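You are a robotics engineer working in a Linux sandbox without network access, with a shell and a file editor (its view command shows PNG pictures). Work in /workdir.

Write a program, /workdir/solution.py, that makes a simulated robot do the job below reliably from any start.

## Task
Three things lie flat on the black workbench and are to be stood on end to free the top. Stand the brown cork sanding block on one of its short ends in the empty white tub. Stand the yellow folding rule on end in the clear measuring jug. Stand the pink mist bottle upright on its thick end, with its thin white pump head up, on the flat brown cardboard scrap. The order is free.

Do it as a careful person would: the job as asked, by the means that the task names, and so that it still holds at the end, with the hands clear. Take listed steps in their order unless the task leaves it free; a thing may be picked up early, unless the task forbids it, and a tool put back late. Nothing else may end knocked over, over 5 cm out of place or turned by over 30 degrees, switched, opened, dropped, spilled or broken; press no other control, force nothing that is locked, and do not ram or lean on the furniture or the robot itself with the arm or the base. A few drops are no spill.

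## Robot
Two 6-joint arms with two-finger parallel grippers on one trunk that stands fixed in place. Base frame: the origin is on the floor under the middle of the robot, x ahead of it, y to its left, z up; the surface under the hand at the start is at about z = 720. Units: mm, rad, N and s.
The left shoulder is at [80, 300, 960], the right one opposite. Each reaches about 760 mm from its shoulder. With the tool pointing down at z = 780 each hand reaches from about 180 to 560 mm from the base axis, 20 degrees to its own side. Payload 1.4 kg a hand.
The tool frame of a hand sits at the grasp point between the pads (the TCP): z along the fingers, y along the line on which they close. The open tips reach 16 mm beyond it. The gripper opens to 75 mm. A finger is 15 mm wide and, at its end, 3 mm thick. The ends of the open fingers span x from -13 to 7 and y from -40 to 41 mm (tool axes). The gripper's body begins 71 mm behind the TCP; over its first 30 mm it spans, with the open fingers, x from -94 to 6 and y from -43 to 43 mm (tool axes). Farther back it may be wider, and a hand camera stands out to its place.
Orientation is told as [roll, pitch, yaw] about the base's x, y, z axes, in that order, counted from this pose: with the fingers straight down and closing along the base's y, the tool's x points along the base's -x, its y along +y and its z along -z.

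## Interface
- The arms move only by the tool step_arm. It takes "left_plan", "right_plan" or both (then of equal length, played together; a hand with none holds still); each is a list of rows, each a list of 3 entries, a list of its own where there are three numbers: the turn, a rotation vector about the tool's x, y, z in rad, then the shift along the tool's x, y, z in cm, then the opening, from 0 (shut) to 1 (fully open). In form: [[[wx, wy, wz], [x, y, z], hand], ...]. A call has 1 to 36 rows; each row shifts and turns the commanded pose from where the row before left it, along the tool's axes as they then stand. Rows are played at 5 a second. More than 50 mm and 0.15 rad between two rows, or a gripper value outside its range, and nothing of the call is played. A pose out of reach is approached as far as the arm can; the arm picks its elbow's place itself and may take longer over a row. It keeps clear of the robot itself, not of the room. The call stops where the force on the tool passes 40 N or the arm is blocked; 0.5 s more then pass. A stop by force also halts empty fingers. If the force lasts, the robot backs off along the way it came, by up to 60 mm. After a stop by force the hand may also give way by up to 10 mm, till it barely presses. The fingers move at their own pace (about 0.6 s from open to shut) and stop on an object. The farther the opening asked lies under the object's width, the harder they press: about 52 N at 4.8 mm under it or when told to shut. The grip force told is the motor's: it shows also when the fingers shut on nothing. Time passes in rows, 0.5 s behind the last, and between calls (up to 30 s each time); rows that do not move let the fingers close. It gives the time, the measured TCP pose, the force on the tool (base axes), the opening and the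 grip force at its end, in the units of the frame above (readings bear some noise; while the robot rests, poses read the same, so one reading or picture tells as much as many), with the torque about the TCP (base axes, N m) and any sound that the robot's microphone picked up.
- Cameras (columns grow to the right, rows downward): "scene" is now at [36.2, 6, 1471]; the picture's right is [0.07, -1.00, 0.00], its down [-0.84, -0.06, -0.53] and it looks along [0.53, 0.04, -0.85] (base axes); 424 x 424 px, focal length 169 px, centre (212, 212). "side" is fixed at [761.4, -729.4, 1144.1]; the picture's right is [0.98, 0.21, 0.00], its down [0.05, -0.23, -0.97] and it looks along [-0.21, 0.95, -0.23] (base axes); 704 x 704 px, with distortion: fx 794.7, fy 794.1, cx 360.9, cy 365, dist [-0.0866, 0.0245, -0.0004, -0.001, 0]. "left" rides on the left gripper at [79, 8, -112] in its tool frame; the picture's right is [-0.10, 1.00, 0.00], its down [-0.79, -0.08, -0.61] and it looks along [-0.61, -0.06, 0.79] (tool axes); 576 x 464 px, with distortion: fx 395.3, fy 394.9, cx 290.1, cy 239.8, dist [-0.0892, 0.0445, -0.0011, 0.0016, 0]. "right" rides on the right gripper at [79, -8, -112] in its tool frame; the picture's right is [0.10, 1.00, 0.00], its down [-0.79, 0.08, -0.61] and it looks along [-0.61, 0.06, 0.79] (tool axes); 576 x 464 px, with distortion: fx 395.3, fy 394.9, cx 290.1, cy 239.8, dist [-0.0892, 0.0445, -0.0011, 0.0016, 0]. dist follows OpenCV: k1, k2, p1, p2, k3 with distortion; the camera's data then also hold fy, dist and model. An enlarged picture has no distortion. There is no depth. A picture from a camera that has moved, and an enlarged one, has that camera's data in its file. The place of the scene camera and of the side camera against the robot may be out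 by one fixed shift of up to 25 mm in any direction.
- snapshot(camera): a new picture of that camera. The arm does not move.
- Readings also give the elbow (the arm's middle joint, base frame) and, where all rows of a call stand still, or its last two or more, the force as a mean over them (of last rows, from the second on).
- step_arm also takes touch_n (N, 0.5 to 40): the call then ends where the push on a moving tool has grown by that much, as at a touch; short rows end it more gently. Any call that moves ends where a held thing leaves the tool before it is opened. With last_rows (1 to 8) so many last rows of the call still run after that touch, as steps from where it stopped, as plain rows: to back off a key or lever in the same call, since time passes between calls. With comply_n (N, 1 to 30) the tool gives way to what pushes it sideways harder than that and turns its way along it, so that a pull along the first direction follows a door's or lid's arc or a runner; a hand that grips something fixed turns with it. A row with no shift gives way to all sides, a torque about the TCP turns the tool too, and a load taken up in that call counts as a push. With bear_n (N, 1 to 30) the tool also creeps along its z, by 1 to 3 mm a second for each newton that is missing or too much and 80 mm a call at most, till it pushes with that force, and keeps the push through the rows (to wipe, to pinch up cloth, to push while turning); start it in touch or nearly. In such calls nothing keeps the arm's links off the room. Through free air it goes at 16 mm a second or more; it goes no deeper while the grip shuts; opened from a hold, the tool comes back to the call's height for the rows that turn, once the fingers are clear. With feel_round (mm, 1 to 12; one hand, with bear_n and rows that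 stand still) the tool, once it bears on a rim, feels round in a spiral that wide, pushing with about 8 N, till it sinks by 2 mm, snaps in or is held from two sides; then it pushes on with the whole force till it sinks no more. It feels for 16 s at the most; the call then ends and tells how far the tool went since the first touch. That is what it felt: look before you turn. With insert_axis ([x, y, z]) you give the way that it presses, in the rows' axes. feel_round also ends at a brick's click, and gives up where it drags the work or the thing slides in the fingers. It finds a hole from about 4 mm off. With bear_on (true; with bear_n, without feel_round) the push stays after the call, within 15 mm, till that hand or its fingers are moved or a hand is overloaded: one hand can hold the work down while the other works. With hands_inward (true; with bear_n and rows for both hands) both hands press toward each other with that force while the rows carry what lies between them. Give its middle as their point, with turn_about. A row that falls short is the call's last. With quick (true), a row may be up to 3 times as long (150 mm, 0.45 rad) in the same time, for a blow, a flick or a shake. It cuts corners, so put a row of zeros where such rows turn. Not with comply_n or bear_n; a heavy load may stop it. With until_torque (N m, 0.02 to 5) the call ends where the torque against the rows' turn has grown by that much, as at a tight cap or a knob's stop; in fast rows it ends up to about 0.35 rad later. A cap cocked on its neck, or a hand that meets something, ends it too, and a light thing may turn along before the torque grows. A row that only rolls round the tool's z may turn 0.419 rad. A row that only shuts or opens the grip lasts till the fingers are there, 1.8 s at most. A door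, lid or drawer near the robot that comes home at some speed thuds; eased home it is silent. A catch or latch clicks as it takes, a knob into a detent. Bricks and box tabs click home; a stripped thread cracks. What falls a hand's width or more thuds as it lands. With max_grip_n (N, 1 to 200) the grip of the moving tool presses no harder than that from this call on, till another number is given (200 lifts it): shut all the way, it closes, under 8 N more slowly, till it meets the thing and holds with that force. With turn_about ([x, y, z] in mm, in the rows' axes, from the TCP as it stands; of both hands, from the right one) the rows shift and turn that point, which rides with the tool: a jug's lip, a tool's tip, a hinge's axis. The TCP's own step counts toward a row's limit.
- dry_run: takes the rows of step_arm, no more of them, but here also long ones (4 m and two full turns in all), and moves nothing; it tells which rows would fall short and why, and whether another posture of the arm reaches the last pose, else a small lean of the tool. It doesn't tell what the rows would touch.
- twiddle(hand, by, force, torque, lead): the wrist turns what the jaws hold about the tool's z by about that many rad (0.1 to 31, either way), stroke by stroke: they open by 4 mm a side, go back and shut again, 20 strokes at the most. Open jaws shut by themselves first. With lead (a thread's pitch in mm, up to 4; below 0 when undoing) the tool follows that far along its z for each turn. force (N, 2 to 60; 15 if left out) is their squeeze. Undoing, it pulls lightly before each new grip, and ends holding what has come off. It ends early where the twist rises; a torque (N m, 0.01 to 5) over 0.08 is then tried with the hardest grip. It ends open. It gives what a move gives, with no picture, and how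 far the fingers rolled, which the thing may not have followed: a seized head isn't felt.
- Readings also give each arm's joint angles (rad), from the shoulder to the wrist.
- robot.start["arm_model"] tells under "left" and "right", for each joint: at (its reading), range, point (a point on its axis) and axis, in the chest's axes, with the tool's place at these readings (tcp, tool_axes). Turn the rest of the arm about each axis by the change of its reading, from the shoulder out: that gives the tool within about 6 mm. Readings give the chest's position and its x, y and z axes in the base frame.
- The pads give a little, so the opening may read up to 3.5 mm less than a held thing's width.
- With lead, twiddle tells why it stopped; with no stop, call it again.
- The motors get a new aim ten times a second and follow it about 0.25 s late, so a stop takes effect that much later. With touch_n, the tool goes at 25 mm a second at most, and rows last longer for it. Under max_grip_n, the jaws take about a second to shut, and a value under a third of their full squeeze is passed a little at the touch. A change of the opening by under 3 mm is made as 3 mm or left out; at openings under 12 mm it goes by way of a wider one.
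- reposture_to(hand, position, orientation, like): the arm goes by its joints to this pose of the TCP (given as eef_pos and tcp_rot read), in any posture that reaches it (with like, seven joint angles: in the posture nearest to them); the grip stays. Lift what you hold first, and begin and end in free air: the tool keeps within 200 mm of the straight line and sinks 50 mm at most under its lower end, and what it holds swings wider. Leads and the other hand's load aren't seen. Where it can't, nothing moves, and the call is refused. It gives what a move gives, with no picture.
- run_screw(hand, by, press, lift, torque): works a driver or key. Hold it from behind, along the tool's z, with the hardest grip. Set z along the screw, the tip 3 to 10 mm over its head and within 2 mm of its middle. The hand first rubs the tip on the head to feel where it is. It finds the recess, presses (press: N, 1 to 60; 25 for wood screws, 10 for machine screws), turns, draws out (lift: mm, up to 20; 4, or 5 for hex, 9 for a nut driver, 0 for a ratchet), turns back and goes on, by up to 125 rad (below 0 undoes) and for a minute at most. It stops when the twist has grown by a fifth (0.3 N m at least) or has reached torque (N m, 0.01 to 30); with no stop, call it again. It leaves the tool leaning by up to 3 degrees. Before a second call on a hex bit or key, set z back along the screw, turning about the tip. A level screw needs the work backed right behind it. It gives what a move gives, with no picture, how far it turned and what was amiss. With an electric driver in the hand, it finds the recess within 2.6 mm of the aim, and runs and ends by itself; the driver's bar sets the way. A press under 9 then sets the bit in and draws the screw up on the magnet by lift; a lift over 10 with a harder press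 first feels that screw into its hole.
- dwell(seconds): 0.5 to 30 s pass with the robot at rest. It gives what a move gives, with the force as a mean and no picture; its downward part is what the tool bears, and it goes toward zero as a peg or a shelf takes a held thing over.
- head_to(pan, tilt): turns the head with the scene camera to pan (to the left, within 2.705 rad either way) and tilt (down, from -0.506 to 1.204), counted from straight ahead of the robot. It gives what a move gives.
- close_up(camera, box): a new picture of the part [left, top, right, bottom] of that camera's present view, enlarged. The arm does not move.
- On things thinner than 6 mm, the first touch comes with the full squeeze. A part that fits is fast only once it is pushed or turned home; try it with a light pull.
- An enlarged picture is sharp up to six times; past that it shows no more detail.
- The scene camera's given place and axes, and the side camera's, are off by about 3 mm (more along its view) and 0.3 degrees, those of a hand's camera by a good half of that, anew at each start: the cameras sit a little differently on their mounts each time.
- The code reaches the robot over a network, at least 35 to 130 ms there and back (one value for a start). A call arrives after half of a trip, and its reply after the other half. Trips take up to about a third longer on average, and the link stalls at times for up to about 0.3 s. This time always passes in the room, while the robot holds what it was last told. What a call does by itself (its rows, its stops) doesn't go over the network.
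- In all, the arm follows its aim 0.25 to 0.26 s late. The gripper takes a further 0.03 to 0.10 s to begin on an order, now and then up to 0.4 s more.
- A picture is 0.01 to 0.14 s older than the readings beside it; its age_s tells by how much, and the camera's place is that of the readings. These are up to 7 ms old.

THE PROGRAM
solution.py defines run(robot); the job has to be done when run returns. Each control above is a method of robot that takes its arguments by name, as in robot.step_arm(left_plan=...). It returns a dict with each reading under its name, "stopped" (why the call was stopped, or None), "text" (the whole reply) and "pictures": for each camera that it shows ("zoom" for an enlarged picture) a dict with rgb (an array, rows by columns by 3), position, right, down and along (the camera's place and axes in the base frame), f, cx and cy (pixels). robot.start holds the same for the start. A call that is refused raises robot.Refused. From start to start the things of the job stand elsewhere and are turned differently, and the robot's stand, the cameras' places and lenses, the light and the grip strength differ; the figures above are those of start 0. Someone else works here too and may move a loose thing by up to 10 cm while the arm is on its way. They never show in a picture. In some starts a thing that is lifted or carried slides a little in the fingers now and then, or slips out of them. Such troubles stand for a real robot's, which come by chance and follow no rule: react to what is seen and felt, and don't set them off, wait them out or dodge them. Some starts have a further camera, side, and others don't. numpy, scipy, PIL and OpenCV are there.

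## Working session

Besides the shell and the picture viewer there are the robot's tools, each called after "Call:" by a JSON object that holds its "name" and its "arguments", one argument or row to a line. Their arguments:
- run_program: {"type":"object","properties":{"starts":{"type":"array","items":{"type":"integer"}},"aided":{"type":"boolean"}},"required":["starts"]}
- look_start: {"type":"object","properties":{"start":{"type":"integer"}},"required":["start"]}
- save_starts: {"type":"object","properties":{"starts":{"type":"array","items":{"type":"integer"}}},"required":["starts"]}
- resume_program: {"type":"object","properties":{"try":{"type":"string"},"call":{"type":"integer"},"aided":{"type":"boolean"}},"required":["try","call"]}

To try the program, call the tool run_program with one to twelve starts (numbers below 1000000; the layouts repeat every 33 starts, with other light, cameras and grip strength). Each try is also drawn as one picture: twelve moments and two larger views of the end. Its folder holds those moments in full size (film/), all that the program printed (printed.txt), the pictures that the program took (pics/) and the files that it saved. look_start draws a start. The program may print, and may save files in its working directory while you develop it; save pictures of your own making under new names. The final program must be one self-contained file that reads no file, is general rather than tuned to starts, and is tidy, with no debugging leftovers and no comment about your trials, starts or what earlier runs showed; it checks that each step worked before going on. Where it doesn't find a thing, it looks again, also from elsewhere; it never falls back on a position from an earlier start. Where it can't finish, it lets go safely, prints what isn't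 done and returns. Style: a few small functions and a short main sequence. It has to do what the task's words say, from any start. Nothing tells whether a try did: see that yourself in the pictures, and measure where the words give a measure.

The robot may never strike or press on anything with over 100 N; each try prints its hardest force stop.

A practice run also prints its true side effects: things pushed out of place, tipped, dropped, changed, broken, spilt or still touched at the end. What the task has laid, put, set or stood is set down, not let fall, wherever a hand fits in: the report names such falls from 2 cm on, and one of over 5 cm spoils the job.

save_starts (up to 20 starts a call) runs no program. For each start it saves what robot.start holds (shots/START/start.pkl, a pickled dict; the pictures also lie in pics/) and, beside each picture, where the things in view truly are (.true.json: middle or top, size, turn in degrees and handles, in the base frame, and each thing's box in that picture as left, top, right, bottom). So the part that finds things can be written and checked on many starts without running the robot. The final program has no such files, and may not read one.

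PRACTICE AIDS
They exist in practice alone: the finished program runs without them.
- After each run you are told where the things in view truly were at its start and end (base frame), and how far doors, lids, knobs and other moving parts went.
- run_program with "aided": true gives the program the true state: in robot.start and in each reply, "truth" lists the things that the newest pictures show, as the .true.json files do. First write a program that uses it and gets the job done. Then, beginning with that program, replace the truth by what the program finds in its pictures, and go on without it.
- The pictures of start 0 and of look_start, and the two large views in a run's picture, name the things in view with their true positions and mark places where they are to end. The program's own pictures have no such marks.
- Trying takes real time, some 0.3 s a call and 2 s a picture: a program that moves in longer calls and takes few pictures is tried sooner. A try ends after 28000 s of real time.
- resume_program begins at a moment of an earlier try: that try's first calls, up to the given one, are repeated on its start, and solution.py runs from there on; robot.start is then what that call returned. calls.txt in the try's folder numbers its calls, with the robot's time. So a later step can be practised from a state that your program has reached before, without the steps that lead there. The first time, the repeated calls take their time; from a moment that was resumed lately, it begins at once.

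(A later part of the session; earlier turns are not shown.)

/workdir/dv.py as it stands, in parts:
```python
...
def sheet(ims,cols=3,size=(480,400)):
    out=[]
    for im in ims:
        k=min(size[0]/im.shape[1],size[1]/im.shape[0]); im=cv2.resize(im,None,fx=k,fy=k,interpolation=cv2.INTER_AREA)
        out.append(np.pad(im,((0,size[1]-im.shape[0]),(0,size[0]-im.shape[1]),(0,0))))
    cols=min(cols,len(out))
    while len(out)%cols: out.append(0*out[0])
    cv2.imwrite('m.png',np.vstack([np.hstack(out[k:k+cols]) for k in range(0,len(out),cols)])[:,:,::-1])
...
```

View /workdir/runs/028_start1018/film.png

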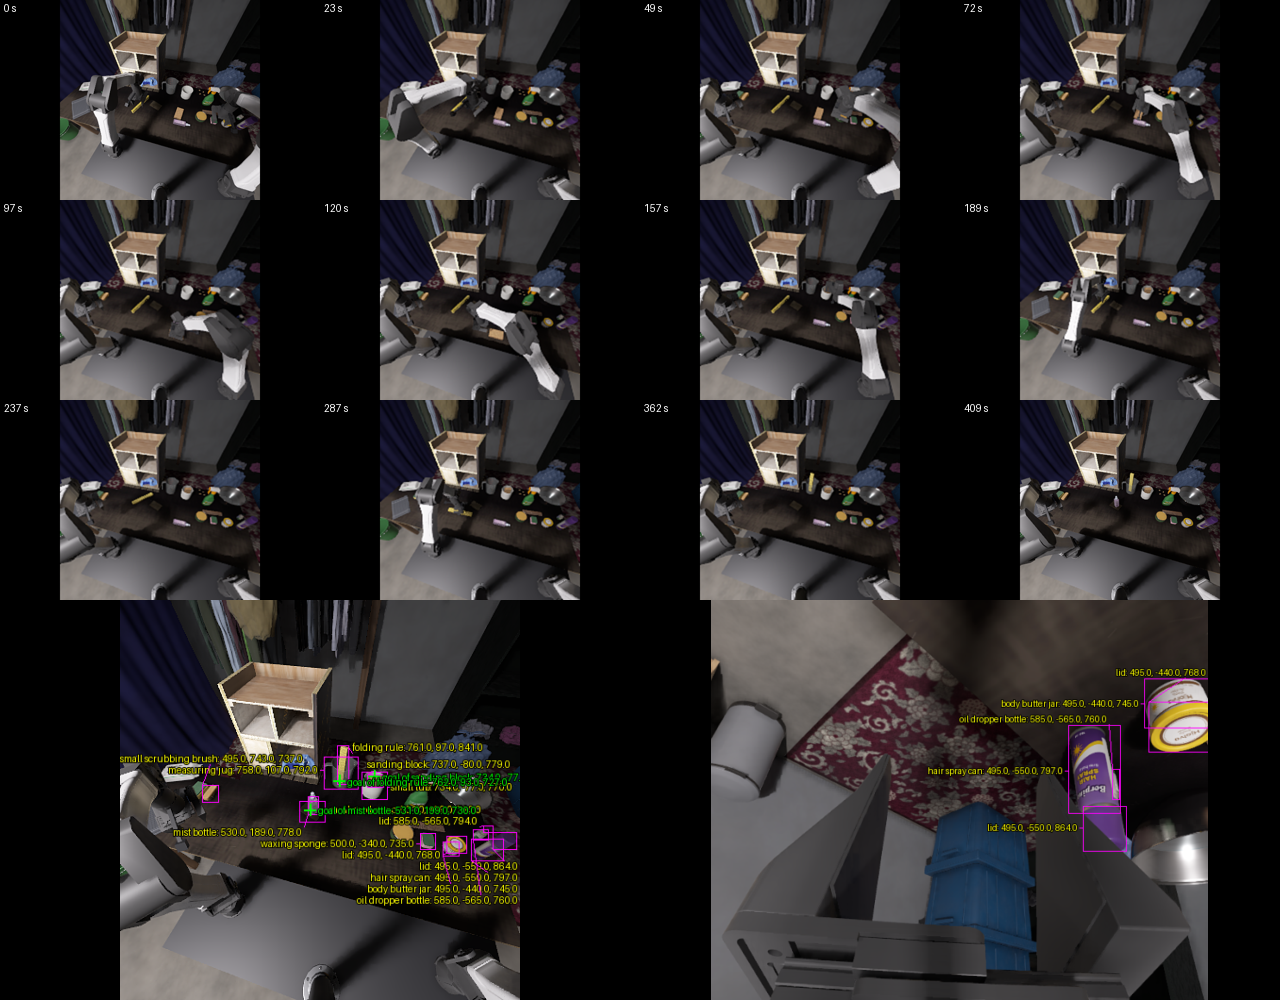

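```bash
cd /workdir; cat pv.py; ls runs/028_start1020; for s in 1018 1020; do echo == $s; grep -n -i "snapshot\|stop" runs/028_start$s/calls.txt | cut -c1-150 | head -60; done
```

```text
import cv2,glob,sys
from dv import sheet
ims=[]
for a in sys.argv[2:]:
    f=glob.glob(f'runs/{sys.argv[1]}/pics/{a}*.png')[0]; im=cv2.imread(f)[:,:,::-1].copy(); cv2.putText(im,f.split('/')[-1][:-4],(5,20),0,0.6,(255,0,0),2); ims.append(im)
sheet(ims,4,(400,340))
calls.txt
film
film.png
pics
printed.txt
solution.py
== 1018
2:2 1.5 s snapshot
6:6 8.2 s snapshot
13:13 23.3 s snapshot
17:17 29.2 s snapshot
24:24 42.6 s snapshot
28:28 48.8 s snapshot
35:35 65.7 s snapshot
39:39 69.1 s snapshot
45:45 74.7 s snapshot
48:48 78.8 s snapshot
52:52 89.7 s snapshot
72:72 120.4 s snapshot
76:76 124.3 s snapshot
81:81 129.1 s snapshot
84:84 133.0 s snapshot
88:88 145.0 s snapshot
118:118 185.5 s snapshot
122:122 188.9 s snapshot
130:130 196.7 s snapshot
133:133 200.1 s snapshot
144:144 225.3 s snapshot
148:148 228.8 s snapshot
158:158 249.1 s snapshot
162:162 252.8 s snapshot
170:170 260.7 s snapshot
173:173 264.3 s snapshot
177:177 274.0 s snapshot
198:198 304.1 s snapshot
202:202 307.7 s snapshot
207:207 312.3 s snapshot
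210:210 315.8 s snapshot
214:214 328.0 s snapshot
244:244 366.1 s snapshot
248:248 368.9 s snapshot
253:253 373.5 s snapshot
256:256 376.9 s snapshot
260:260 388.2 s snapshot
== 1020
2:2 1.4 s snapshot
6:6 8.3 s snapshot
13:13 23.2 s snapshot
17:17 29.3 s snapshot
24:24 43.7 s snapshot
28:28 49.8 s snapshot
35:35 66.1 s snapshot
39:39 71.2 s snapshot
45:45 87.8 s snapshot
49:49 92.4 s snapshot
54:54 96.9 s snapshot
57:57 101.2 s snapshot
61:61 111.7 s snapshot
81:81 139.9 s snapshot
85:85 143.4 s snapshot
90:90 147.8 s snapshot
93:93 151.7 s snapshot
97:97 168.8 s snapshot
127:127 212.0 s snapshot
131:131 216.2 s snapshot
137:137 221.7 s snapshot
140:140 225.4 s snapshot
144:144 243.1 s snapshot
164:164 269.3 s snapshot
168:168 272.6 s snapshot
173:173 277.1 s snapshot
176:176 280.6 s snapshot
180:180 294.4 s snapshot
213:213 337.1 s snapshot
217:217 340.2 s snapshot
222:222 344.6 s snapshot
225:225 348.1 s snapshot
229:229 355.3 s snapshot
251:251 385.6 s snapshot
255:255 388.4 s snapshot
260:260 392.6 s snapshot
263:263 396.1 s snapshot
267:267 406.1 s snapshot
```

```bash
cd /workdir && ls runs/028_start1020/pics | grep png | sed -n 14,34p | tr '\n' ' '; echo; ls runs/028_start1018/pics | grep png | sed -n 52,80p | tr '\n' ' '; python - <<'E'
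import cv2,glob
from dv import sheet
ims=[]
for run,names in (('028_start1020',['033','035','036','039']),('028_start1018',['133','144','145','148'])):
    for a in names:
        fs=sorted(glob.glob(f'runs/{run}/pics/{a}*.png'))
        if not fs: print('none',run,a); continue
        f=fs[0]; im=cv2.imread(f)[:,:,::-1].copy(); cv2.putText(im,run[-4:]+' '+f.split('/')[-1][:-4],(5,20),0,0.7,(255,0,0),2); ims.append(im)
sheet(ims,4,(400,340))
E
```

```text
022_zoom.png 023_zoom.png 026_zoom.png 027_zoom.png 030_right.png 031_zoom.png 032_zoom.png 035_right.png 036_zoom.png 037_zoom.png 040_zoom.png 041_zoom.png 044_left.png 045_zoom.png 046_zoom.png 049_left.png 053_zoom.png 054_zoom.png 057_left.png 058_zoom.png 059_zoom.png 
128_zoom.png 130_zoom.png 136_zoom.png 137_zoom.png 138_zoom.png 141_left.png 142_zoom.png 143_zoom.png 146_left.png 154_left.png 158_left.png 159_zoom.png 164_zoom.png 165_zoom.png 166_zoom.png 167_zoom.png 170_left.png 171_zoom.png 173_zoom.png 175_left.png 180_zoom.png 181_zoom.png 182_zoom.png 183_zoom.png 186_left.png 187_zoom.png 188_zoom.png 191_left.png 199_left.png none 028_start1020 033
none 028_start1020 039
none 028_start1018 133
none 028_start1018 144
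none 028_start1018 145
none 028_start1018 148
```

View /workdir/m.png

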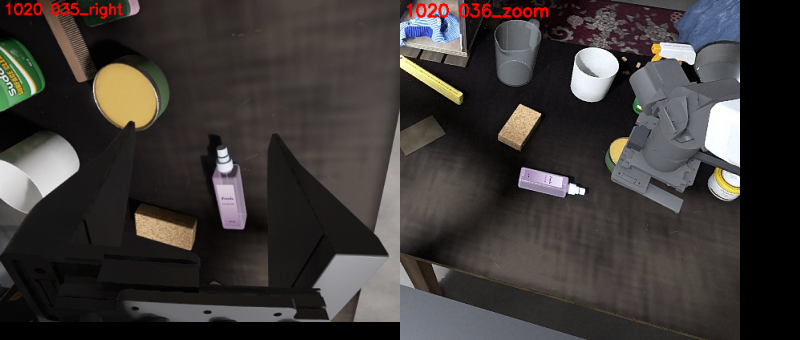

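```bash
cd /workdir && python - <<'E'
import cv2,glob
from dv import sheet
ims=[]
for run,names in (('028_start1020',['041','044','049','054']),('028_start1018',['165','170','175','181'])):
    for a in names:
        f=sorted(glob.glob(f'runs/{run}/pics/{a}*.png'))[0]; im=cv2.imread(f)[:,:,::-1].copy(); cv2.putText(im,run[-4:]+' '+f.split('/')[-1][:-4],(5,20),0,0.7,(255,0,0),2); ims.append(im)
sheet(ims,4,(400,340))
E
```

```text
(no output)
```

View /workdir/m.png

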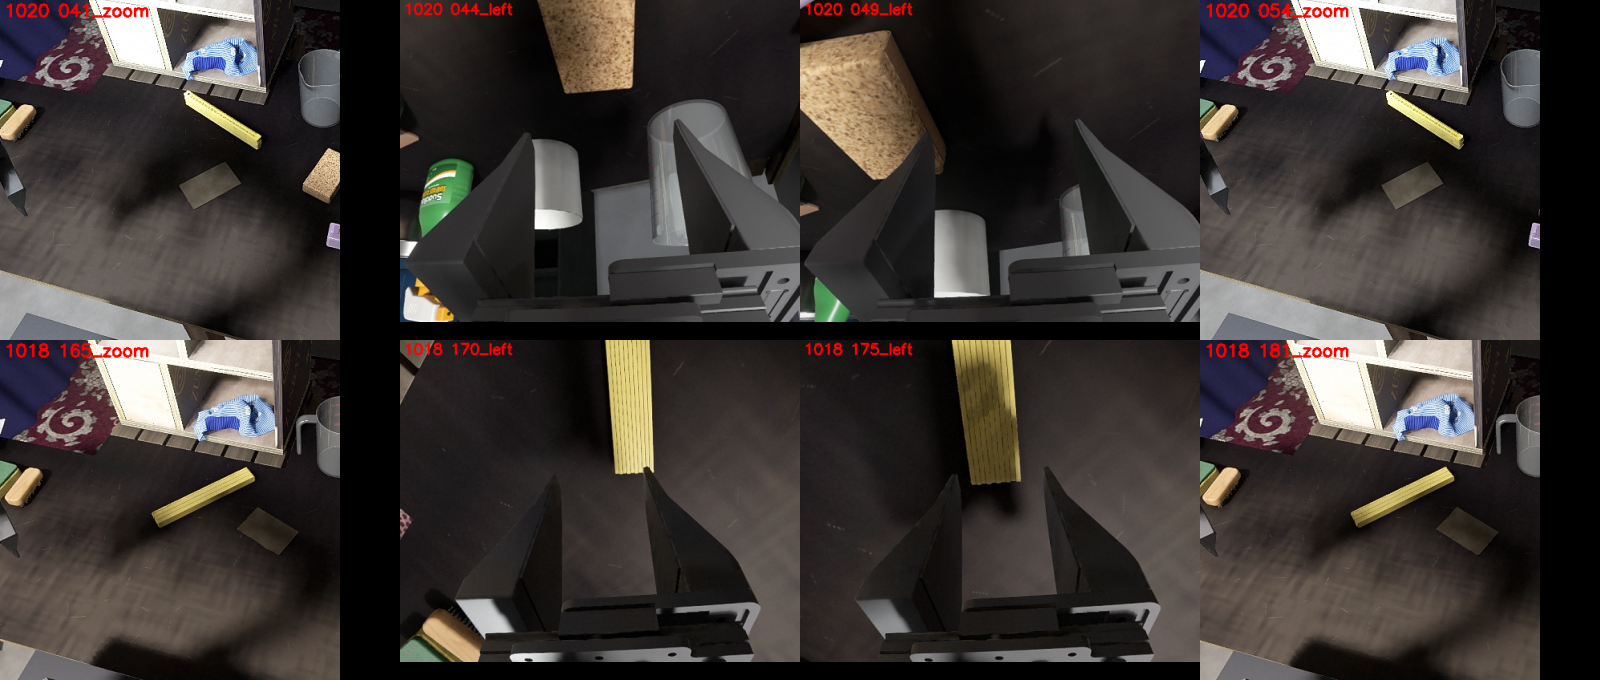

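Call:
{"name": "run_program", "arguments": {
  "starts": [1023,1024,1025,1026,1027,1028,1029,1030,1031,1032,1033]
}}

```text
start 1023: the program ran to its end; ended at 307 s after 204 calls; force stops 0; side effects: none; picture: runs/029_start1023/film.png
truly, at the start (base frame, mm): sanding block middle [449.0, 31.0, 735.0], turned 167.0 degrees; small tub middle [717.0, -102.0, 770.0], turned -69.0 degrees; folding rule middle [578.0, 289.0, 737.0], turned -56.0 degrees; measuring jug middle [771.0, 84.0, 792.0], turned 72.0 degrees; mist bottle middle [350.0, -54.0, 737.0], turned 0.0 degrees; cardboard scrap middle [419.0, 292.0, 722.0], turned -18.0 degrees; waxing sponge middle [450.0, -340.0, 735.0]; tin of wax middle [455.0, -230.0, 740.0], turned -90.0 degrees; lid middle [445.0, -440.0, 768.0], turned -90.0 degrees; body butter jar middle [445.0, -440.0, 745.0], turned -90.0 degrees; comb middle [535.0, -340.0, 722.0], turned -85.0 degrees; mist button middle [350.0, -136.0, 737.0], slid to -0.0 (shut 0.0, open 5.0); spray cleaner trigger middle [625.0, -250.0, 900.0], turned to -0.0 degrees (shut 0.0, open 20.0); pump head middle [350.0, -68.0, 737.0], turned 0.0 degrees; spray cleaner middle [630.0, -280.0, 832.0], turned -80.0 degrees; lid middle [445.0, -550.0, 864.0], turned -90.0 degrees
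truly, at the end (base frame, mm): sanding block middle [719.0, -102.0, 779.0], turned 101.0 degrees; small tub middle [717.0, -102.0, 770.0], turned -69.0 degrees; folding rule middle [759.0, 77.0, 841.0], turned -90.0 degrees; measuring jug middle [771.0, 84.0, 792.0], turned 72.0 degrees; mist bottle middle [419.0, 290.0, 778.0], turned 148.0 degrees; cardboard scrap middle [419.0, 292.0, 722.0], turned -18.0 degrees; lid middle [445.0, -550.0, 864.0], turned -90.0 degrees; hair spray can middle [445.0, -550.0, 797.0], turned -90.0 degrees; mist button middle [419.0, 290.0, 860.0], slid to -0.0 (shut 0.0, open 5.0); lid middle [445.0, -440.0, 768.0], turned -90.0 degrees; pump head middle [419.0, 290.0, 792.0], turned 148.0 degrees; body butter jar middle [445.0, -440.0, 745.0], turned -90.0 degrees; lid middle [535.0, -565.0, 794.0], turned -90.0 degrees; waxing sponge middle [450.0, -340.0, 735.0]; oil dropper bottle middle [535.0, -565.0, 760.0], turned -90.0 degrees; small scrubbing brush middle [445.0, 743.0, 737.0], turned 2.0 degrees
truly, parts that move: mist button slides from 0 (shut) to 5 (open) mm: -0 at the start, -0 to -0 on the way, -0 at the end; spray cleaner trigger turns from 0 (shut) to 20 (open) degrees: -0 at the start, -0 to -0 on the way, -0 at the end; plywood drawer slides from 0 (shut) to 190 (open) mm: 0 at the start, 0 to 0 on the way, 0 at the end

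start 1024: the program ran to its end; ended at 342 s after 243 calls; force stops 0; side effects: none; picture: runs/029_start1024/film.png
truly, at the start (base frame, mm): sanding block middle [524.0, 107.0, 735.0], turned 11.0 degrees; small tub middle [463.0, -40.0, 770.0], turned -89.0 degrees; folding rule middle [426.0, 219.0, 737.0], turned -2.0 degrees; measuring jug middle [693.0, 129.0, 792.0], turned 105.0 degrees; mist bottle middle [350.0, -4.0, 737.0], turned 0.0 degrees; cardboard scrap middle [438.0, 368.0, 722.0], turned -174.0 degrees; lid middle [445.0, -390.0, 768.0], turned -90.0 degrees; waxing sponge middle [450.0, -290.0, 735.0]; body butter jar middle [445.0, -390.0, 745.0], turned -90.0 degrees; tin of wax middle [455.0, -180.0, 740.0], turned -90.0 degrees; lid middle [445.0, -500.0, 864.0], turned -90.0 degrees; comb middle [535.0, -290.0, 722.0], turned -85.0 degrees; hair spray can middle [445.0, -500.0, 797.0], turned -90.0 degrees; spray cleaner middle [630.0, -230.0, 832.0], turned -80.0 degrees; mist button middle [350.0, -86.0, 737.0], slid to -0.0 (shut 0.0, open 5.0); lid middle [535.0, -515.0, 794.0], turned -90.0 degrees
truly, at the end (base frame, mm): sanding block middle [466.0, -43.0, 779.0], turned 90.0 degrees; small tub middle [463.0, -40.0, 770.0], turned -89.0 degrees; folding rule middle [704.0, 114.0, 841.0], turned 105.0 degrees; measuring jug middle [693.0, 129.0, 792.0], turned 105.0 degrees; mist bottle middle [438.0, 370.0, 778.0], turned 50.0 degrees; cardboard scrap middle [440.0, 368.0, 722.0], turned -174.0 degrees; lid middle [445.0, -500.0, 864.0], turned -90.0 degrees; mist button middle [438.0, 370.0, 860.0], slid to -0.0 (shut 0.0, open 5.0); pump head middle [438.0, 370.0, 792.0], turned 50.0 degrees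; hair spray can middle [445.0, -500.0, 797.0], turned -90.0 degrees; lid middle [445.0, -390.0, 768.0], turned -90.0 degrees; body butter jar middle [445.0, -390.0, 745.0], turned -90.0 degrees; lid middle [535.0, -515.0, 794.0], turned -90.0 degrees; oil dropper bottle middle [535.0, -515.0, 760.0], turned -90.0 degrees; waxing sponge middle [450.0, -290.0, 735.0]; small scrubbing brush middle [445.0, 793.0, 737.0], turned 2.0 degrees
truly, parts that move: mist button slides from 0 (shut) to 5 (open) mm: -0 at the start, -0 to -0 on the way, -0 at the end; spray cleaner trigger turns from 0 (shut) to 20 (open) degrees: -0 at the start, -0 to -0 on the way, -0 at the end; plywood drawer slides from 0 (shut) to 190 (open) mm: 0 at the start, 0 to 0 on the way, 0 at the end

start 1025: the program ran to its end; ended at 375 s after 254 calls; force stops 0; side effects: none; picture: runs/029_start1025/film.png
truly, at the start (base frame, mm): sanding block middle [568.0, 98.0, 735.0], turned 39.0 degrees; small tub middle [749.0, -63.0, 770.0], turned 8.0 degrees; folding rule middle [573.0, 333.0, 737.0], turned 91.0 degrees; measuring jug middle [734.0, 70.0, 792.0], turned 180.0 degrees; mist bottle middle [400.0, -4.0, 737.0], turned 0.0 degrees; cardboard scrap middle [458.0, 334.0, 722.0], turned -158.0 degrees; lid middle [495.0, -390.0, 768.0], turned -90.0 degrees; waxing sponge middle [500.0, -290.0, 735.0]; body butter jar middle [495.0, -390.0, 745.0], turned -90.0 degrees; tin of wax middle [505.0, -180.0, 740.0], turned -90.0 degrees; lid middle [495.0, -500.0, 864.0], turned -90.0 degrees; hair spray can middle [495.0, -500.0, 797.0], turned -90.0 degrees; comb middle [585.0, -290.0, 722.0], turned -85.0 degrees; mist button middle [400.0, -86.0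, 737.0], slid to -0.0 (shut 0.0, open 5.0); pump head middle [400.0, -18.0, 737.0], turned 0.0 degrees; spray cleaner trigger middle [675.0, -200.0, 900.0], turned to -0.0 degrees (shut 0.0, open 20.0)
truly, at the end (base frame, mm): sanding block middle [755.0, -64.0, 779.0], turned 173.0 degrees; small tub middle [749.0, -63.0, 770.0], turned 8.0 degrees; folding rule middle [748.0, 73.0, 841.0], turned 33.0 degrees; measuring jug middle [734.0, 70.0, 792.0], turned 180.0 degrees; mist bottle middle [455.0, 334.0, 778.0], turned 46.0 degrees; cardboard scrap middle [459.0, 334.0, 722.0], turned -158.0 degrees; lid middle [495.0, -500.0, 864.0], turned -90.0 degrees; mist button middle [455.0, 334.0, 860.0], slid to -0.0 (shut 0.0, open 5.0); pump head middle [455.0, 334.0, 792.0], turned 46.0 degrees; hair spray can middle [495.0, -500.0, 797.0], turned -90.0 degrees; lid middle [495.0, -390.0, 768.0], turned -90.0 degrees; body butter jar middle [495.0, -390.0, 745.0], turned -90.0 degrees; lid middle [585.0, -515.0, 794.0], turned -90.0 degrees; waxing sponge middle [500.0, -290.0, 735.0]; oil dropper bottle middle [585.0, -515.0, 760.0], turned -90.0 degrees
truly, parts that move: mist button slides from 0 (shut) to 5 (open) mm: -0 at the start, -0 to -0 on the way, -0 at the end; spray cleaner trigger turns from 0 (shut) to 20 (open) degrees: -0 at the start, -0 to -0 on the way, -0 at the end
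advance: the block is not under the hand

start 1026: the program ran to its end; ended at 319 s after 217 calls; force stops 0; side effects: none; picture: runs/029_start1026/film.png
truly, at the start (base frame, mm): sanding block middle [524.0, 50.0, 735.0], turned -143.0 degrees; small tub middle [734.0, -93.0, 770.0], turned 92.0 degrees; folding rule middle [601.0, 319.0, 737.0], turned -112.0 degrees; measuring jug middle [722.0, 72.0, 792.0], turned 12.0 degrees; mist bottle middle [400.0, -54.0, 737.0], turned 0.0 degrees; cardboard scrap middle [475.0, 235.0, 722.0], turned -106.0 degrees; waxing sponge middle [500.0, -340.0, 735.0]; tin of wax middle [505.0, -230.0, 740.0], turned -90.0 degrees; lid middle [495.0, -440.0, 768.0], turned -90.0 degrees; mist button middle [400.0, -136.0, 737.0], slid to -0.0 (shut 0.0, open 5.0); body butter jar middle [495.0, -440.0, 745.0], turned -90.0 degrees; pump head middle [400.0, -68.0, 737.0], turned 0.0 degrees; comb middle [585.0, -340.0, 722.0], turned -85.0 degrees; lid middle [495.0, -550.0, 864.0], turned -90.0 degrees; hair spray can middle [495.0, -550.0, 797.0], turned -90.0 degrees; spray cleaner middle [680.0, -280.0, 832.0], turned -80.0 degrees
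truly, at the end (base frame, mm): sanding block middle [740.0, -94.0, 779.0], turned 37.0 degrees; small tub middle [734.0, -93.0, 770.0], turned 92.0 degrees; folding rule middle [706.0, 71.0, 841.0], turned 100.0 degrees; measuring jug middle [722.0, 72.0, 792.0], turned 12.0 degrees; mist bottle middle [473.0, 229.0, 778.0], turned 142.0 degrees; cardboard scrap middle [475.0, 235.0, 722.0], turned -106.0 degrees; lid middle [495.0, -550.0, 864.0], turned -90.0 degrees; hair spray can middle [495.0, -550.0, 797.0], turned -90.0 degrees; lid middle [495.0, -440.0, 768.0], turned -90.0 degrees; body butter jar middle [495.0, -440.0, 745.0], turned -90.0 degrees; mist button middle [473.0, 229.0, 860.0], slid to -0.0 (shut 0.0, open 5.0); pump head middle [473.0, 229.0, 792.0], turned 142.0 degrees; waxing sponge middle [500.0, -340.0, 735.0]; lid middle [585.0, -565.0, 794.0], turned -90.0 degrees; oil dropper bottle middle [585.0, -565.0, 760.0], turned -90.0 degrees; small scrubbing brush middle [495.0, 743.0, 737.0], turned 2.0 degrees
truly, parts that move: mist button slides from 0 (shut) to 5 (open) mm: -0 at the start, -0 to -0 on the way, -0 at the end; spray cleaner trigger turns from 0 (shut) to 20 (open) degrees: -0 at the start, -0 to -0 on the way, -0 at the end
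advance: the block is not under the hand

start 1027: the program ran to its end; ended at 433 s after 287 calls; force stops 0; side effects: none; picture: runs/029_start1027/film.png
truly, at the start (base frame, mm): sanding block middle [427.0, 103.0, 735.0], turned -72.0 degrees; small tub middle [545.0, -74.0, 770.0], turned -170.0 degrees; folding rule middle [517.0, 350.0, 737.0], turned 24.0 degrees; measuring jug middle [711.0, 108.0, 792.0], turned 48.0 degrees; mist bottle middle [350.0, -54.0, 737.0], turned 0.0 degrees; cardboard scrap middle [441.0, 224.0, 722.0], turned 28.0 degrees; waxing sponge middle [450.0, -340.0, 735.0]; tin of wax middle [455.0, -230.0, 740.0], turned -90.0 degrees; lid middle [445.0, -440.0, 768.0], turned -90.0 degrees; body butter jar middle [445.0, -440.0, 745.0], turned -90.0 degrees; comb middle [535.0, -340.0, 722.0], turned -85.0 degrees; mist button middle [350.0, -136.0, 737.0], slid to -0.0 (shut 0.0, open 5.0); spray cleaner trigger middle [625.0, -250.0, 900.0], turned to -0.0 degrees (shut 0.0, open 20.0); spray cleaner middle [630.0, -280.0, 832.0], turned -80.0 degrees; pump head middle [350.0, -68.0, 737.0], turned 0.0 degrees; lid middle [445.0, -550.0, 864.0], turned -90.0 degrees
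truly, at the end (base frame, mm): sanding block middle [547.0, -77.0, 779.0], turned -143.0 degrees; small tub middle [545.0, -74.0, 770.0], turned -170.0 degrees; folding rule middle [706.0, 97.0, 841.0], turned -100.0 degrees; measuring jug middle [711.0, 108.0, 792.0], turned 48.0 degrees; mist bottle middle [441.0, 224.0, 778.0], turned 145.0 degrees; cardboard scrap middle [441.0, 224.0, 722.0], turned 28.0 degrees; lid middle [445.0, -550.0, 864.0], turned -90.0 degrees; hair spray can middle [445.0, -550.0, 797.0], turned -90.0 degrees; lid middle [445.0, -440.0, 768.0], turned -90.0 degrees; body butter jar middle [445.0, -440.0, 745.0], turned -90.0 degrees; mist button middle [441.0, 224.0, 860.0], slid to -0.0 (shut 0.0, open 5.0); waxing sponge middle [450.0, -340.0, 735.0]; lid middle [535.0, -565.0, 794.0], turned -90.0 degrees; pump head middle [441.0, 224.0, 792.0], turned 145.0 degrees; oil dropper bottle middle [535.0, -565.0, 760.0], turned -90.0 degrees; small scrubbing brush middle [445.0, 743.0, 737.0], turned 2.0 degrees
truly, parts that move: mist button slides from 0 (shut) to 5 (open) mm: -0 at the start, -0 to -0 on the way, -0 at the end; spray cleaner trigger turns from 0 (shut) to 20 (open) degrees: -0 at the start, -0 to -0 on the way, -0 at the end; plywood drawer slides from 0 (shut) to 190 (open) mm: 0 at the start, 0 to 0 on the way, 0 at the end
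advance: the block is not under the hand
advance: the left arm did not get through (stopped in row 6 (left hand): the held thing left the tool; the commanded pose is now the measured one)

start 1028: the program ran to its end; ended at 354 s after 245 calls; force stops 0; side effects: none; picture: runs/029_start1028/film.png
truly, at the start (base frame, mm): sanding block middle [480.0, 63.0, 735.0], turned 93.0 degrees; small tub middle [661.0, -40.0, 770.0], turned -110.0 degrees; folding rule middle [604.0, 428.0, 737.0], turned 157.0 degrees; measuring jug middle [654.0, 253.0, 792.0], turned 88.0 degrees; mist bottle middle [400.0, -4.0, 737.0], turned 0.0 degrees; cardboard scrap middle [457.0, 282.0, 722.0], turned 156.0 degrees; lid middle [495.0, -390.0, 768.0], turned -90.0 degrees; waxing sponge middle [500.0, -290.0, 735.0]; body butter jar middle [495.0, -390.0, 745.0], turned -90.0 degrees; tin of wax middle [505.0, -180.0, 740.0], turned -90.0 degrees; lid middle [495.0, -500.0, 864.0], turned -90.0 degrees; hair spray can middle [495.0, -500.0, 797.0], turned -90.0 degrees; comb middle [585.0, -290.0, 722.0], turned -85.0 degrees; mist button middle [400.0, -86.0, 737.0], slid to -0.0 (shut 0.0, open 5.0); pump head middle [400.0, -18.0, 737.0], turned 0.0 degrees; spray cleaner trigger middle [675.0, -200.0, 900.0], turned to -0.0 degrees (shut 0.0, open 20.0)
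truly, at the end (base frame, mm): sanding block middle [670.0, -38.0, 779.0], turned -63.0 degrees; small tub middle [661.0, -40.0, 770.0], turned -110.0 degrees; folding rule middle [662.0, 238.0, 841.0], turned 139.0 degrees; measuring jug middle [654.0, 253.0, 792.0], turned 88.0 degrees; mist bottle middle [459.0, 282.0, 778.0], turned 145.0 degrees; cardboard scrap middle [457.0, 282.0, 722.0], turned 156.0 degrees; lid middle [495.0, -500.0, 864.0], turned -90.0 degrees; hair spray can middle [495.0, -500.0, 797.0], turned -90.0 degrees; mist button middle [459.0, 282.0, 860.0], slid to -0.0 (shut 0.0, open 5.0); lid middle [495.0, -390.0, 768.0], turned -90.0 degrees; pump head middle [459.0, 282.0, 792.0], turned 145.0 degrees; body butter jar middle [495.0, -390.0, 745.0], turned -90.0 degrees; lid middle [585.0, -515.0, 794.0], turned -90.0 degrees; waxing sponge middle [500.0, -290.0, 735.0]; oil dropper bottle middle [585.0, -515.0, 760.0], turned -90.0 degrees
truly, parts that move: mist button slides from 0 (shut) to 5 (open) mm: -0 at the start, -0 to -0 on the way, -0 at the end; spray cleaner trigger turns from 0 (shut) to 20 (open) degrees: -0 at the start, -0 to -0 on the way, -0 at the end; plywood drawer slides from 0 (shut) to 190 (open) mm: 0 at the start, 0 to 0 on the way, 0 at the end

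start 1029: the program ran to its end; ended at 346 s after 225 calls; force stops 0; side effects: none; picture: runs/029_start1029/film.png
truly, at the start (base frame, mm): sanding block middle [641.0, 99.0, 735.0], turned 90.0 degrees; small tub middle [670.0, -104.0, 770.0], turned -36.0 degrees; folding rule middle [602.0, 367.0, 737.0], turned -66.0 degrees; measuring jug middle [783.0, 133.0, 792.0], turned 4.0 degrees; mist bottle middle [400.0, -54.0, 737.0], turned 0.0 degrees; cardboard scrap middle [476.0, 189.0, 722.0], turned 41.0 degrees; waxing sponge middle [500.0, -340.0, 735.0]; tin of wax middle [505.0, -230.0, 740.0], turned -90.0 degrees; lid middle [495.0, -440.0, 768.0], turned -90.0 degrees; mist button middle [400.0, -136.0, 737.0], slid to -0.0 (shut 0.0, open 5.0); body butter jar middle [495.0, -440.0, 745.0], turned -90.0 degrees; pump head middle [400.0, -68.0, 737.0], turned 0.0 degrees; comb middle [585.0, -340.0, 722.0], turned -85.0 degrees; lid middle [495.0, -550.0, 864.0], turned -90.0 degrees; spray cleaner trigger middle [675.0, -250.0, 900.0], turned to -0.0 degrees (shut 0.0, open 20.0); hair spray can middle [495.0, -550.0, 797.0], turned -90.0 degrees
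truly, at the end (base frame, mm): sanding block middle [676.0, -103.0, 779.0], turned -31.0 degrees; small tub middle [670.0, -104.0, 770.0], turned -36.0 degrees; folding rule middle [776.0, 132.0, 841.0], turned 177.0 degrees; measuring jug middle [783.0, 133.0, 792.0], turned 4.0 degrees; mist bottle middle [480.0, 188.0, 778.0], turned 140.0 degrees; cardboard scrap middle [476.0, 189.0, 722.0], turned 41.0 degrees; lid middle [495.0, -550.0, 864.0], turned -90.0 degrees; hair spray can middle [495.0, -550.0, 797.0], turned -90.0 degrees; lid middle [495.0, -440.0, 768.0], turned -90.0 degrees; body butter jar middle [495.0, -440.0, 745.0], turned -90.0 degrees; waxing sponge middle [500.0, -340.0, 735.0]; mist button middle [480.0, 188.0, 860.0], slid to -0.0 (shut 0.0, open 5.0); lid middle [585.0, -565.0, 794.0], turned -90.0 degrees; pump head middle [480.0, 188.0, 792.0], turned 140.0 degrees; oil dropper bottle middle [585.0, -565.0, 760.0], turned -90.0 degrees; small scrubbing brush middle [495.0, 743.0, 737.0], turned 2.0 degrees
truly, parts that move: mist button slides from 0 (shut) to 5 (open) mm: -0 at the start, -0 to -0 on the way, -0 at the end; spray cleaner trigger turns from 0 (shut) to 20 (open) degrees: -0 at the start, -0 to -0 on the way, -0 at the end; plywood drawer slides from 0 (shut) to 190 (open) mm: 0 at the start, 0 to 0 on the way, 0 at the end
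advance: the right arm did not get through (stopped in row 5 (right hand): the held thing left the tool; the commanded pose is now the measured one)

start 1030: the program ran to its end; ended at 442 s after 290 calls; force stops 0; side effects: none; picture: runs/029_start1030/film.png
truly, at the start (base frame, mm): sanding block middle [493.0, -122.0, 735.0], turned -152.0 degrees; small tub middle [700.0, -171.0, 770.0], turned -120.0 degrees; folding rule middle [609.0, 284.0, 737.0], turned 133.0 degrees; measuring jug middle [707.0, 18.0, 792.0], turned 18.0 degrees; mist bottle middle [400.0, -104.0, 737.0], turned 0.0 degrees; cardboard scrap middle [447.0, 188.0, 722.0], turned 13.0 degrees; tin of wax middle [505.0, -280.0, 740.0], turned -90.0 degrees; mist button middle [400.0, -186.0, 737.0], slid to -0.0 (shut 0.0, open 5.0); waxing sponge middle [500.0, -390.0, 735.0]; pump head middle [400.0, -118.0, 737.0], turned 0.0 degrees; lid middle [495.0, -490.0, 768.0], turned -90.0 degrees; body butter jar middle [495.0, -490.0, 745.0], turned -90.0 degrees; comb middle [585.0, -390.0, 722.0], turned -85.0 degrees; spray cleaner trigger middle [675.0, -300.0, 900.0], turned to -0.0 degrees (shut 0.0, open 20.0); spray cleaner middle [680.0, -330.0, 832.0], turned -80.0 degrees; hair spray can middle [495.0, -600.0, 797.0], turned -90.0 degrees
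truly, at the end (base frame, mm): sanding block middle [706.0, -171.0, 779.0], turned -113.0 degrees; small tub middle [700.0, -171.0, 770.0], turned -120.0 degrees; folding rule middle [685.0, 20.0, 841.0], turned 108.0 degrees; measuring jug middle [707.0, 18.0, 792.0], turned 18.0 degrees; mist bottle middle [449.0, 187.0, 778.0], turned 142.0 degrees; cardboard scrap middle [447.0, 188.0, 722.0], turned 13.0 degrees; lid middle [495.0, -600.0, 864.0], turned -90.0 degrees; lid middle [495.0, -490.0, 768.0], turned -90.0 degrees; hair spray can middle [495.0, -600.0, 797.0], turned -90.0 degrees; body butter jar middle [495.0, -490.0, 745.0], turned -90.0 degrees; waxing sponge middle [500.0, -390.0, 735.0]; mist button middle [449.0, 187.0, 860.0], slid to -0.0 (shut 0.0, open 5.0); small scrubbing brush middle [495.0, 693.0, 737.0], turned 2.0 degrees; pump head middle [449.0, 187.0, 792.0], turned 142.0 degrees; tin of wax middle [505.0, -280.0, 740.0], turned -90.0 degrees; lid middle [585.0, -615.0, 794.0], turned -90.0 degrees
truly, parts that move: mist button slides from 0 (shut) to 5 (open) mm: -0 at the start, -0 to -0 on the way, -0 at the end; spray cleaner trigger turns from 0 (shut) to 20 (open) degrees: -0 at the start, -0 to -0 on the way, -0 at the end; plywood drawer slides from 0 (shut) to 190 (open) mm: 0 at the start, 0 to 0 on the way, 0 at the end
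advance: the block is not under the hand
advance: the block has shifted in the fingers
advance: the bottle has shifted in the fingers

start 1031: the program ran to its end; ended at 328 s after 241 calls; force stops 0; side effects: none; picture: runs/029_start1031/film.png
truly, at the start (base frame, mm): sanding block middle [498.0, -113.0, 735.0], turned -154.0 degrees; small tub middle [688.0, -208.0, 770.0], turned 88.0 degrees; folding rule middle [467.0, 266.0, 737.0], turned 14.0 degrees; measuring jug middle [779.0, -20.0, 792.0], turned -66.0 degrees; mist bottle middle [400.0, -104.0, 737.0], turned 0.0 degrees; cardboard scrap middle [487.0, 79.0, 722.0], turned 78.0 degrees; tin of wax middle [505.0, -280.0, 740.0], turned -90.0 degrees; mist button middle [400.0, -186.0, 737.0], slid to -0.0 (shut 0.0, open 5.0); waxing sponge middle [500.0, -390.0, 735.0]; pump head middle [400.0, -118.0, 737.0], turned 0.0 degrees; lid middle [495.0, -490.0, 768.0], turned -90.0 degrees; body butter jar middle [495.0, -490.0, 745.0], turned -90.0 degrees; comb middle [585.0, -390.0, 722.0], turned -85.0 degrees; spray cleaner trigger middle [675.0, -300.0, 900.0], turned to -0.0 degrees (shut 0.0, open 20.0); spray cleaner middle [680.0, -330.0, 832.0], turned -80.0 degrees; hair spray can middle [495.0, -600.0, 797.0], turned -90.0 degrees
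truly, at the end (base frame, mm): sanding block middle [691.0, -208.0, 779.0], turned -129.0 degrees; small tub middle [688.0, -208.0, 770.0], turned 88.0 degrees; folding rule middle [764.0, -2.0, 841.0], turned -117.0 degrees; measuring jug middle [779.0, -20.0, 792.0], turned -66.0 degrees; mist bottle middle [490.0, 77.0, 778.0], turned 133.0 degrees; cardboard scrap middle [487.0, 79.0, 722.0], turned 78.0 degrees; lid middle [495.0, -600.0, 864.0], turned -90.0 degrees; lid middle [495.0, -490.0, 768.0], turned -90.0 degrees; hair spray can middle [495.0, -600.0, 797.0], turned -90.0 degrees; body butter jar middle [495.0, -490.0, 745.0], turned -90.0 degrees; waxing sponge middle [500.0, -390.0, 735.0]; small scrubbing brush middle [495.0, 693.0, 737.0], turned 2.0 degrees; tin of wax middle [505.0, -280.0, 740.0], turned -90.0 degrees; oil dropper bottle middle [585.0, -615.0, 760.0], turned -90.0 degrees; comb middle [585.0, -390.0, 722.0], turned -85.0 degrees
truly, parts that move: mist button slides from 0 (shut) to 5 (open) mm: -0 at the start, -0 to -0 on the way, -0 at the end; spray cleaner trigger turns from 0 (shut) to 20 (open) degrees: -0 at the start, -0 to -0 on the way, -0 at the end; plywood drawer slides from 0 (shut) to 190 (open) mm: 0 at the start, 0 to 0 on the way, 0 at the end
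advance: the right arm did not get through (stopped in row 1 (right hand): the held thing left the tool; the commanded pose is now the measured one)

start 1032: the program ran to its end; ended at 520 s after 356 calls; force stops 0; side effects: none; picture: runs/029_start1032/film.png
truly, at the start (base frame, mm): sanding block middle [564.0, 57.0, 735.0], turned 103.0 degrees; small tub middle [565.0, -91.0, 770.0], turned 152.0 degrees; folding rule middle [550.0, 328.0, 737.0], turned -37.0 degrees; measuring jug middle [788.0, 34.0, 792.0], turned 78.0 degrees; mist bottle middle [400.0, -54.0, 737.0], turned 0.0 degrees; cardboard scrap middle [440.0, 119.0, 722.0], turned -18.0 degrees; waxing sponge middle [500.0, -340.0, 735.0]; tin of wax middle [505.0, -230.0, 740.0], turned -90.0 degrees; lid middle [495.0, -440.0, 768.0], turned -90.0 degrees; mist button middle [400.0, -136.0, 737.0], slid to -0.0 (shut 0.0, open 5.0); body butter jar middle [495.0, -440.0, 745.0], turned -90.0 degrees; pump head middle [400.0, -68.0, 737.0], turned 0.0 degrees; comb middle [585.0, -340.0, 722.0], turned -85.0 degrees; lid middle [495.0, -550.0, 864.0], turned -90.0 degrees; spray cleaner trigger middle [675.0, -250.0, 900.0], turned to -0.0 degrees (shut 0.0, open 20.0); hair spray can middle [495.0, -550.0, 797.0], turned -90.0 degrees
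truly, at the end (base frame, mm): sanding block middle [571.0, -93.0, 779.0], turned -166.0 degrees; small tub middle [565.0, -91.0, 770.0], turned 152.0 degrees; folding rule middle [772.0, 26.0, 841.0], turned -47.0 degrees; measuring jug middle [788.0, 34.0, 792.0], turned 78.0 degrees; mist bottle middle [440.0, 122.0, 778.0], turned 139.0 degrees; cardboard scrap middle [440.0, 119.0, 722.0], turned -18.0 degrees; lid middle [495.0, -550.0, 864.0], turned -90.0 degrees; hair spray can middle [495.0, -550.0, 797.0], turned -90.0 degrees; lid middle [495.0, -440.0, 768.0], turned -90.0 degrees; body butter jar middle [495.0, -440.0, 745.0], turned -90.0 degrees; waxing sponge middle [500.0, -340.0, 735.0]; lid middle [585.0, -565.0, 794.0], turned -90.0 degrees; oil dropper bottle middle [585.0, -565.0, 760.0], turned -90.0 degrees; small scrubbing brush middle [495.0, 743.0, 737.0], turned 2.0 degrees; tin of wax middle [505.0, -230.0, 740.0], turned -90.0 degrees; mist button middle [440.0, 122.0, 860.0], slid to -0.0 (shut 0.0, open 5.0)
truly, parts that move: mist button slides from 0 (shut) to 5 (open) mm: -0 at the start, -0 to -0 on the way, -0 at the end; spray cleaner trigger turns from 0 (shut) to 20 (open) degrees: -0 at the start, -0 to -0 on the way, -0 at the end; plywood drawer slides from 0 (shut) to 190 (open) mm: 0 at the start, 0 to 0 on the way, 0 at the end
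advance: the left arm did not get through (stopped in row 9 (left hand): the held thing left the tool; the commanded pose is now the measured one)
advance: the left arm did not get through (stopped in row 7 (left hand): the held thing left the tool; the commanded pose is now the measured one)
advance: the bottle is not in the fingers
free_hand: the left arm did not get through (stopped in row 1 (right hand): the held thing left the tool; the commanded pose is now the measured one)

start 1033: the program ran to its end; ended at 401 s after 289 calls; force stops 0; side effects: none; picture: runs/029_start1033/film.png
truly, at the start (base frame, mm): sanding block middle [610.0, 66.0, 735.0], turned -27.0 degrees; small tub middle [684.0, -148.0, 770.0], turned -169.0 degrees; folding rule middle [645.0, 342.0, 737.0], turned 8.0 degrees; measuring jug middle [798.0, 110.0, 792.0], turned -172.0 degrees; mist bottle middle [450.0, -54.0, 737.0], turned 0.0 degrees; cardboard scrap middle [601.0, 229.0, 722.0], turned -37.0 degrees; waxing sponge middle [550.0, -340.0, 735.0]; mist button middle [450.0, -136.0, 737.0], slid to -0.0 (shut 0.0, open 5.0); tin of wax middle [555.0, -230.0, 740.0], turned -90.0 degrees; lid middle [545.0, -440.0, 768.0], turned -90.0 degrees; pump head middle [450.0, -68.0, 737.0], turned 0.0 degrees; body butter jar middle [545.0, -440.0, 745.0], turned -90.0 degrees; comb middle [635.0, -340.0, 722.0], turned -85.0 degrees; lid middle [545.0, -550.0, 864.0], turned -90.0 degrees; hair spray can middle [545.0, -550.0, 797.0], turned -90.0 degrees; spray cleaner middle [730.0, -280.0, 832.0], turned -80.0 degrees
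truly, at the end (base frame, mm): sanding block middle [684.0, -146.0, 779.0], turned -37.0 degrees; small tub middle [684.0, -148.0, 770.0], turned -169.0 degrees; folding rule middle [799.0, 117.0, 841.0], turned -11.0 degrees; measuring jug middle [798.0, 110.0, 792.0], turned -172.0 degrees; mist bottle middle [599.0, 230.0, 778.0], turned 82.0 degrees; cardboard scrap middle [601.0, 229.0, 722.0], turned -37.0 degrees; lid middle [545.0, -550.0, 864.0], turned -90.0 degrees; hair spray can middle [545.0, -550.0, 797.0], turned -90.0 degrees; lid middle [545.0, -440.0, 768.0], turned -90.0 degrees; body butter jar middle [545.0, -440.0, 745.0], turned -90.0 degrees; waxing sponge middle [550.0, -340.0, 735.0]
truly, parts that move: mist button slides from 0 (shut) to 5 (open) mm: -0 at the start, -0 to -0 on the way, -0 at the end; spray cleaner trigger turns from 0 (shut) to 20 (open) degrees: -0 at the start, -0 to -0 on the way, -0 at the end; plywood drawer slides from 0 (shut) to 190 (open) mm: 0 at the start, 0 to 0 on the way, 0 at the end
advance: the block is not under the hand
```

```bash
cd /workdir
cmp solution.py old/final_b.py
```

```text
(no output)
```

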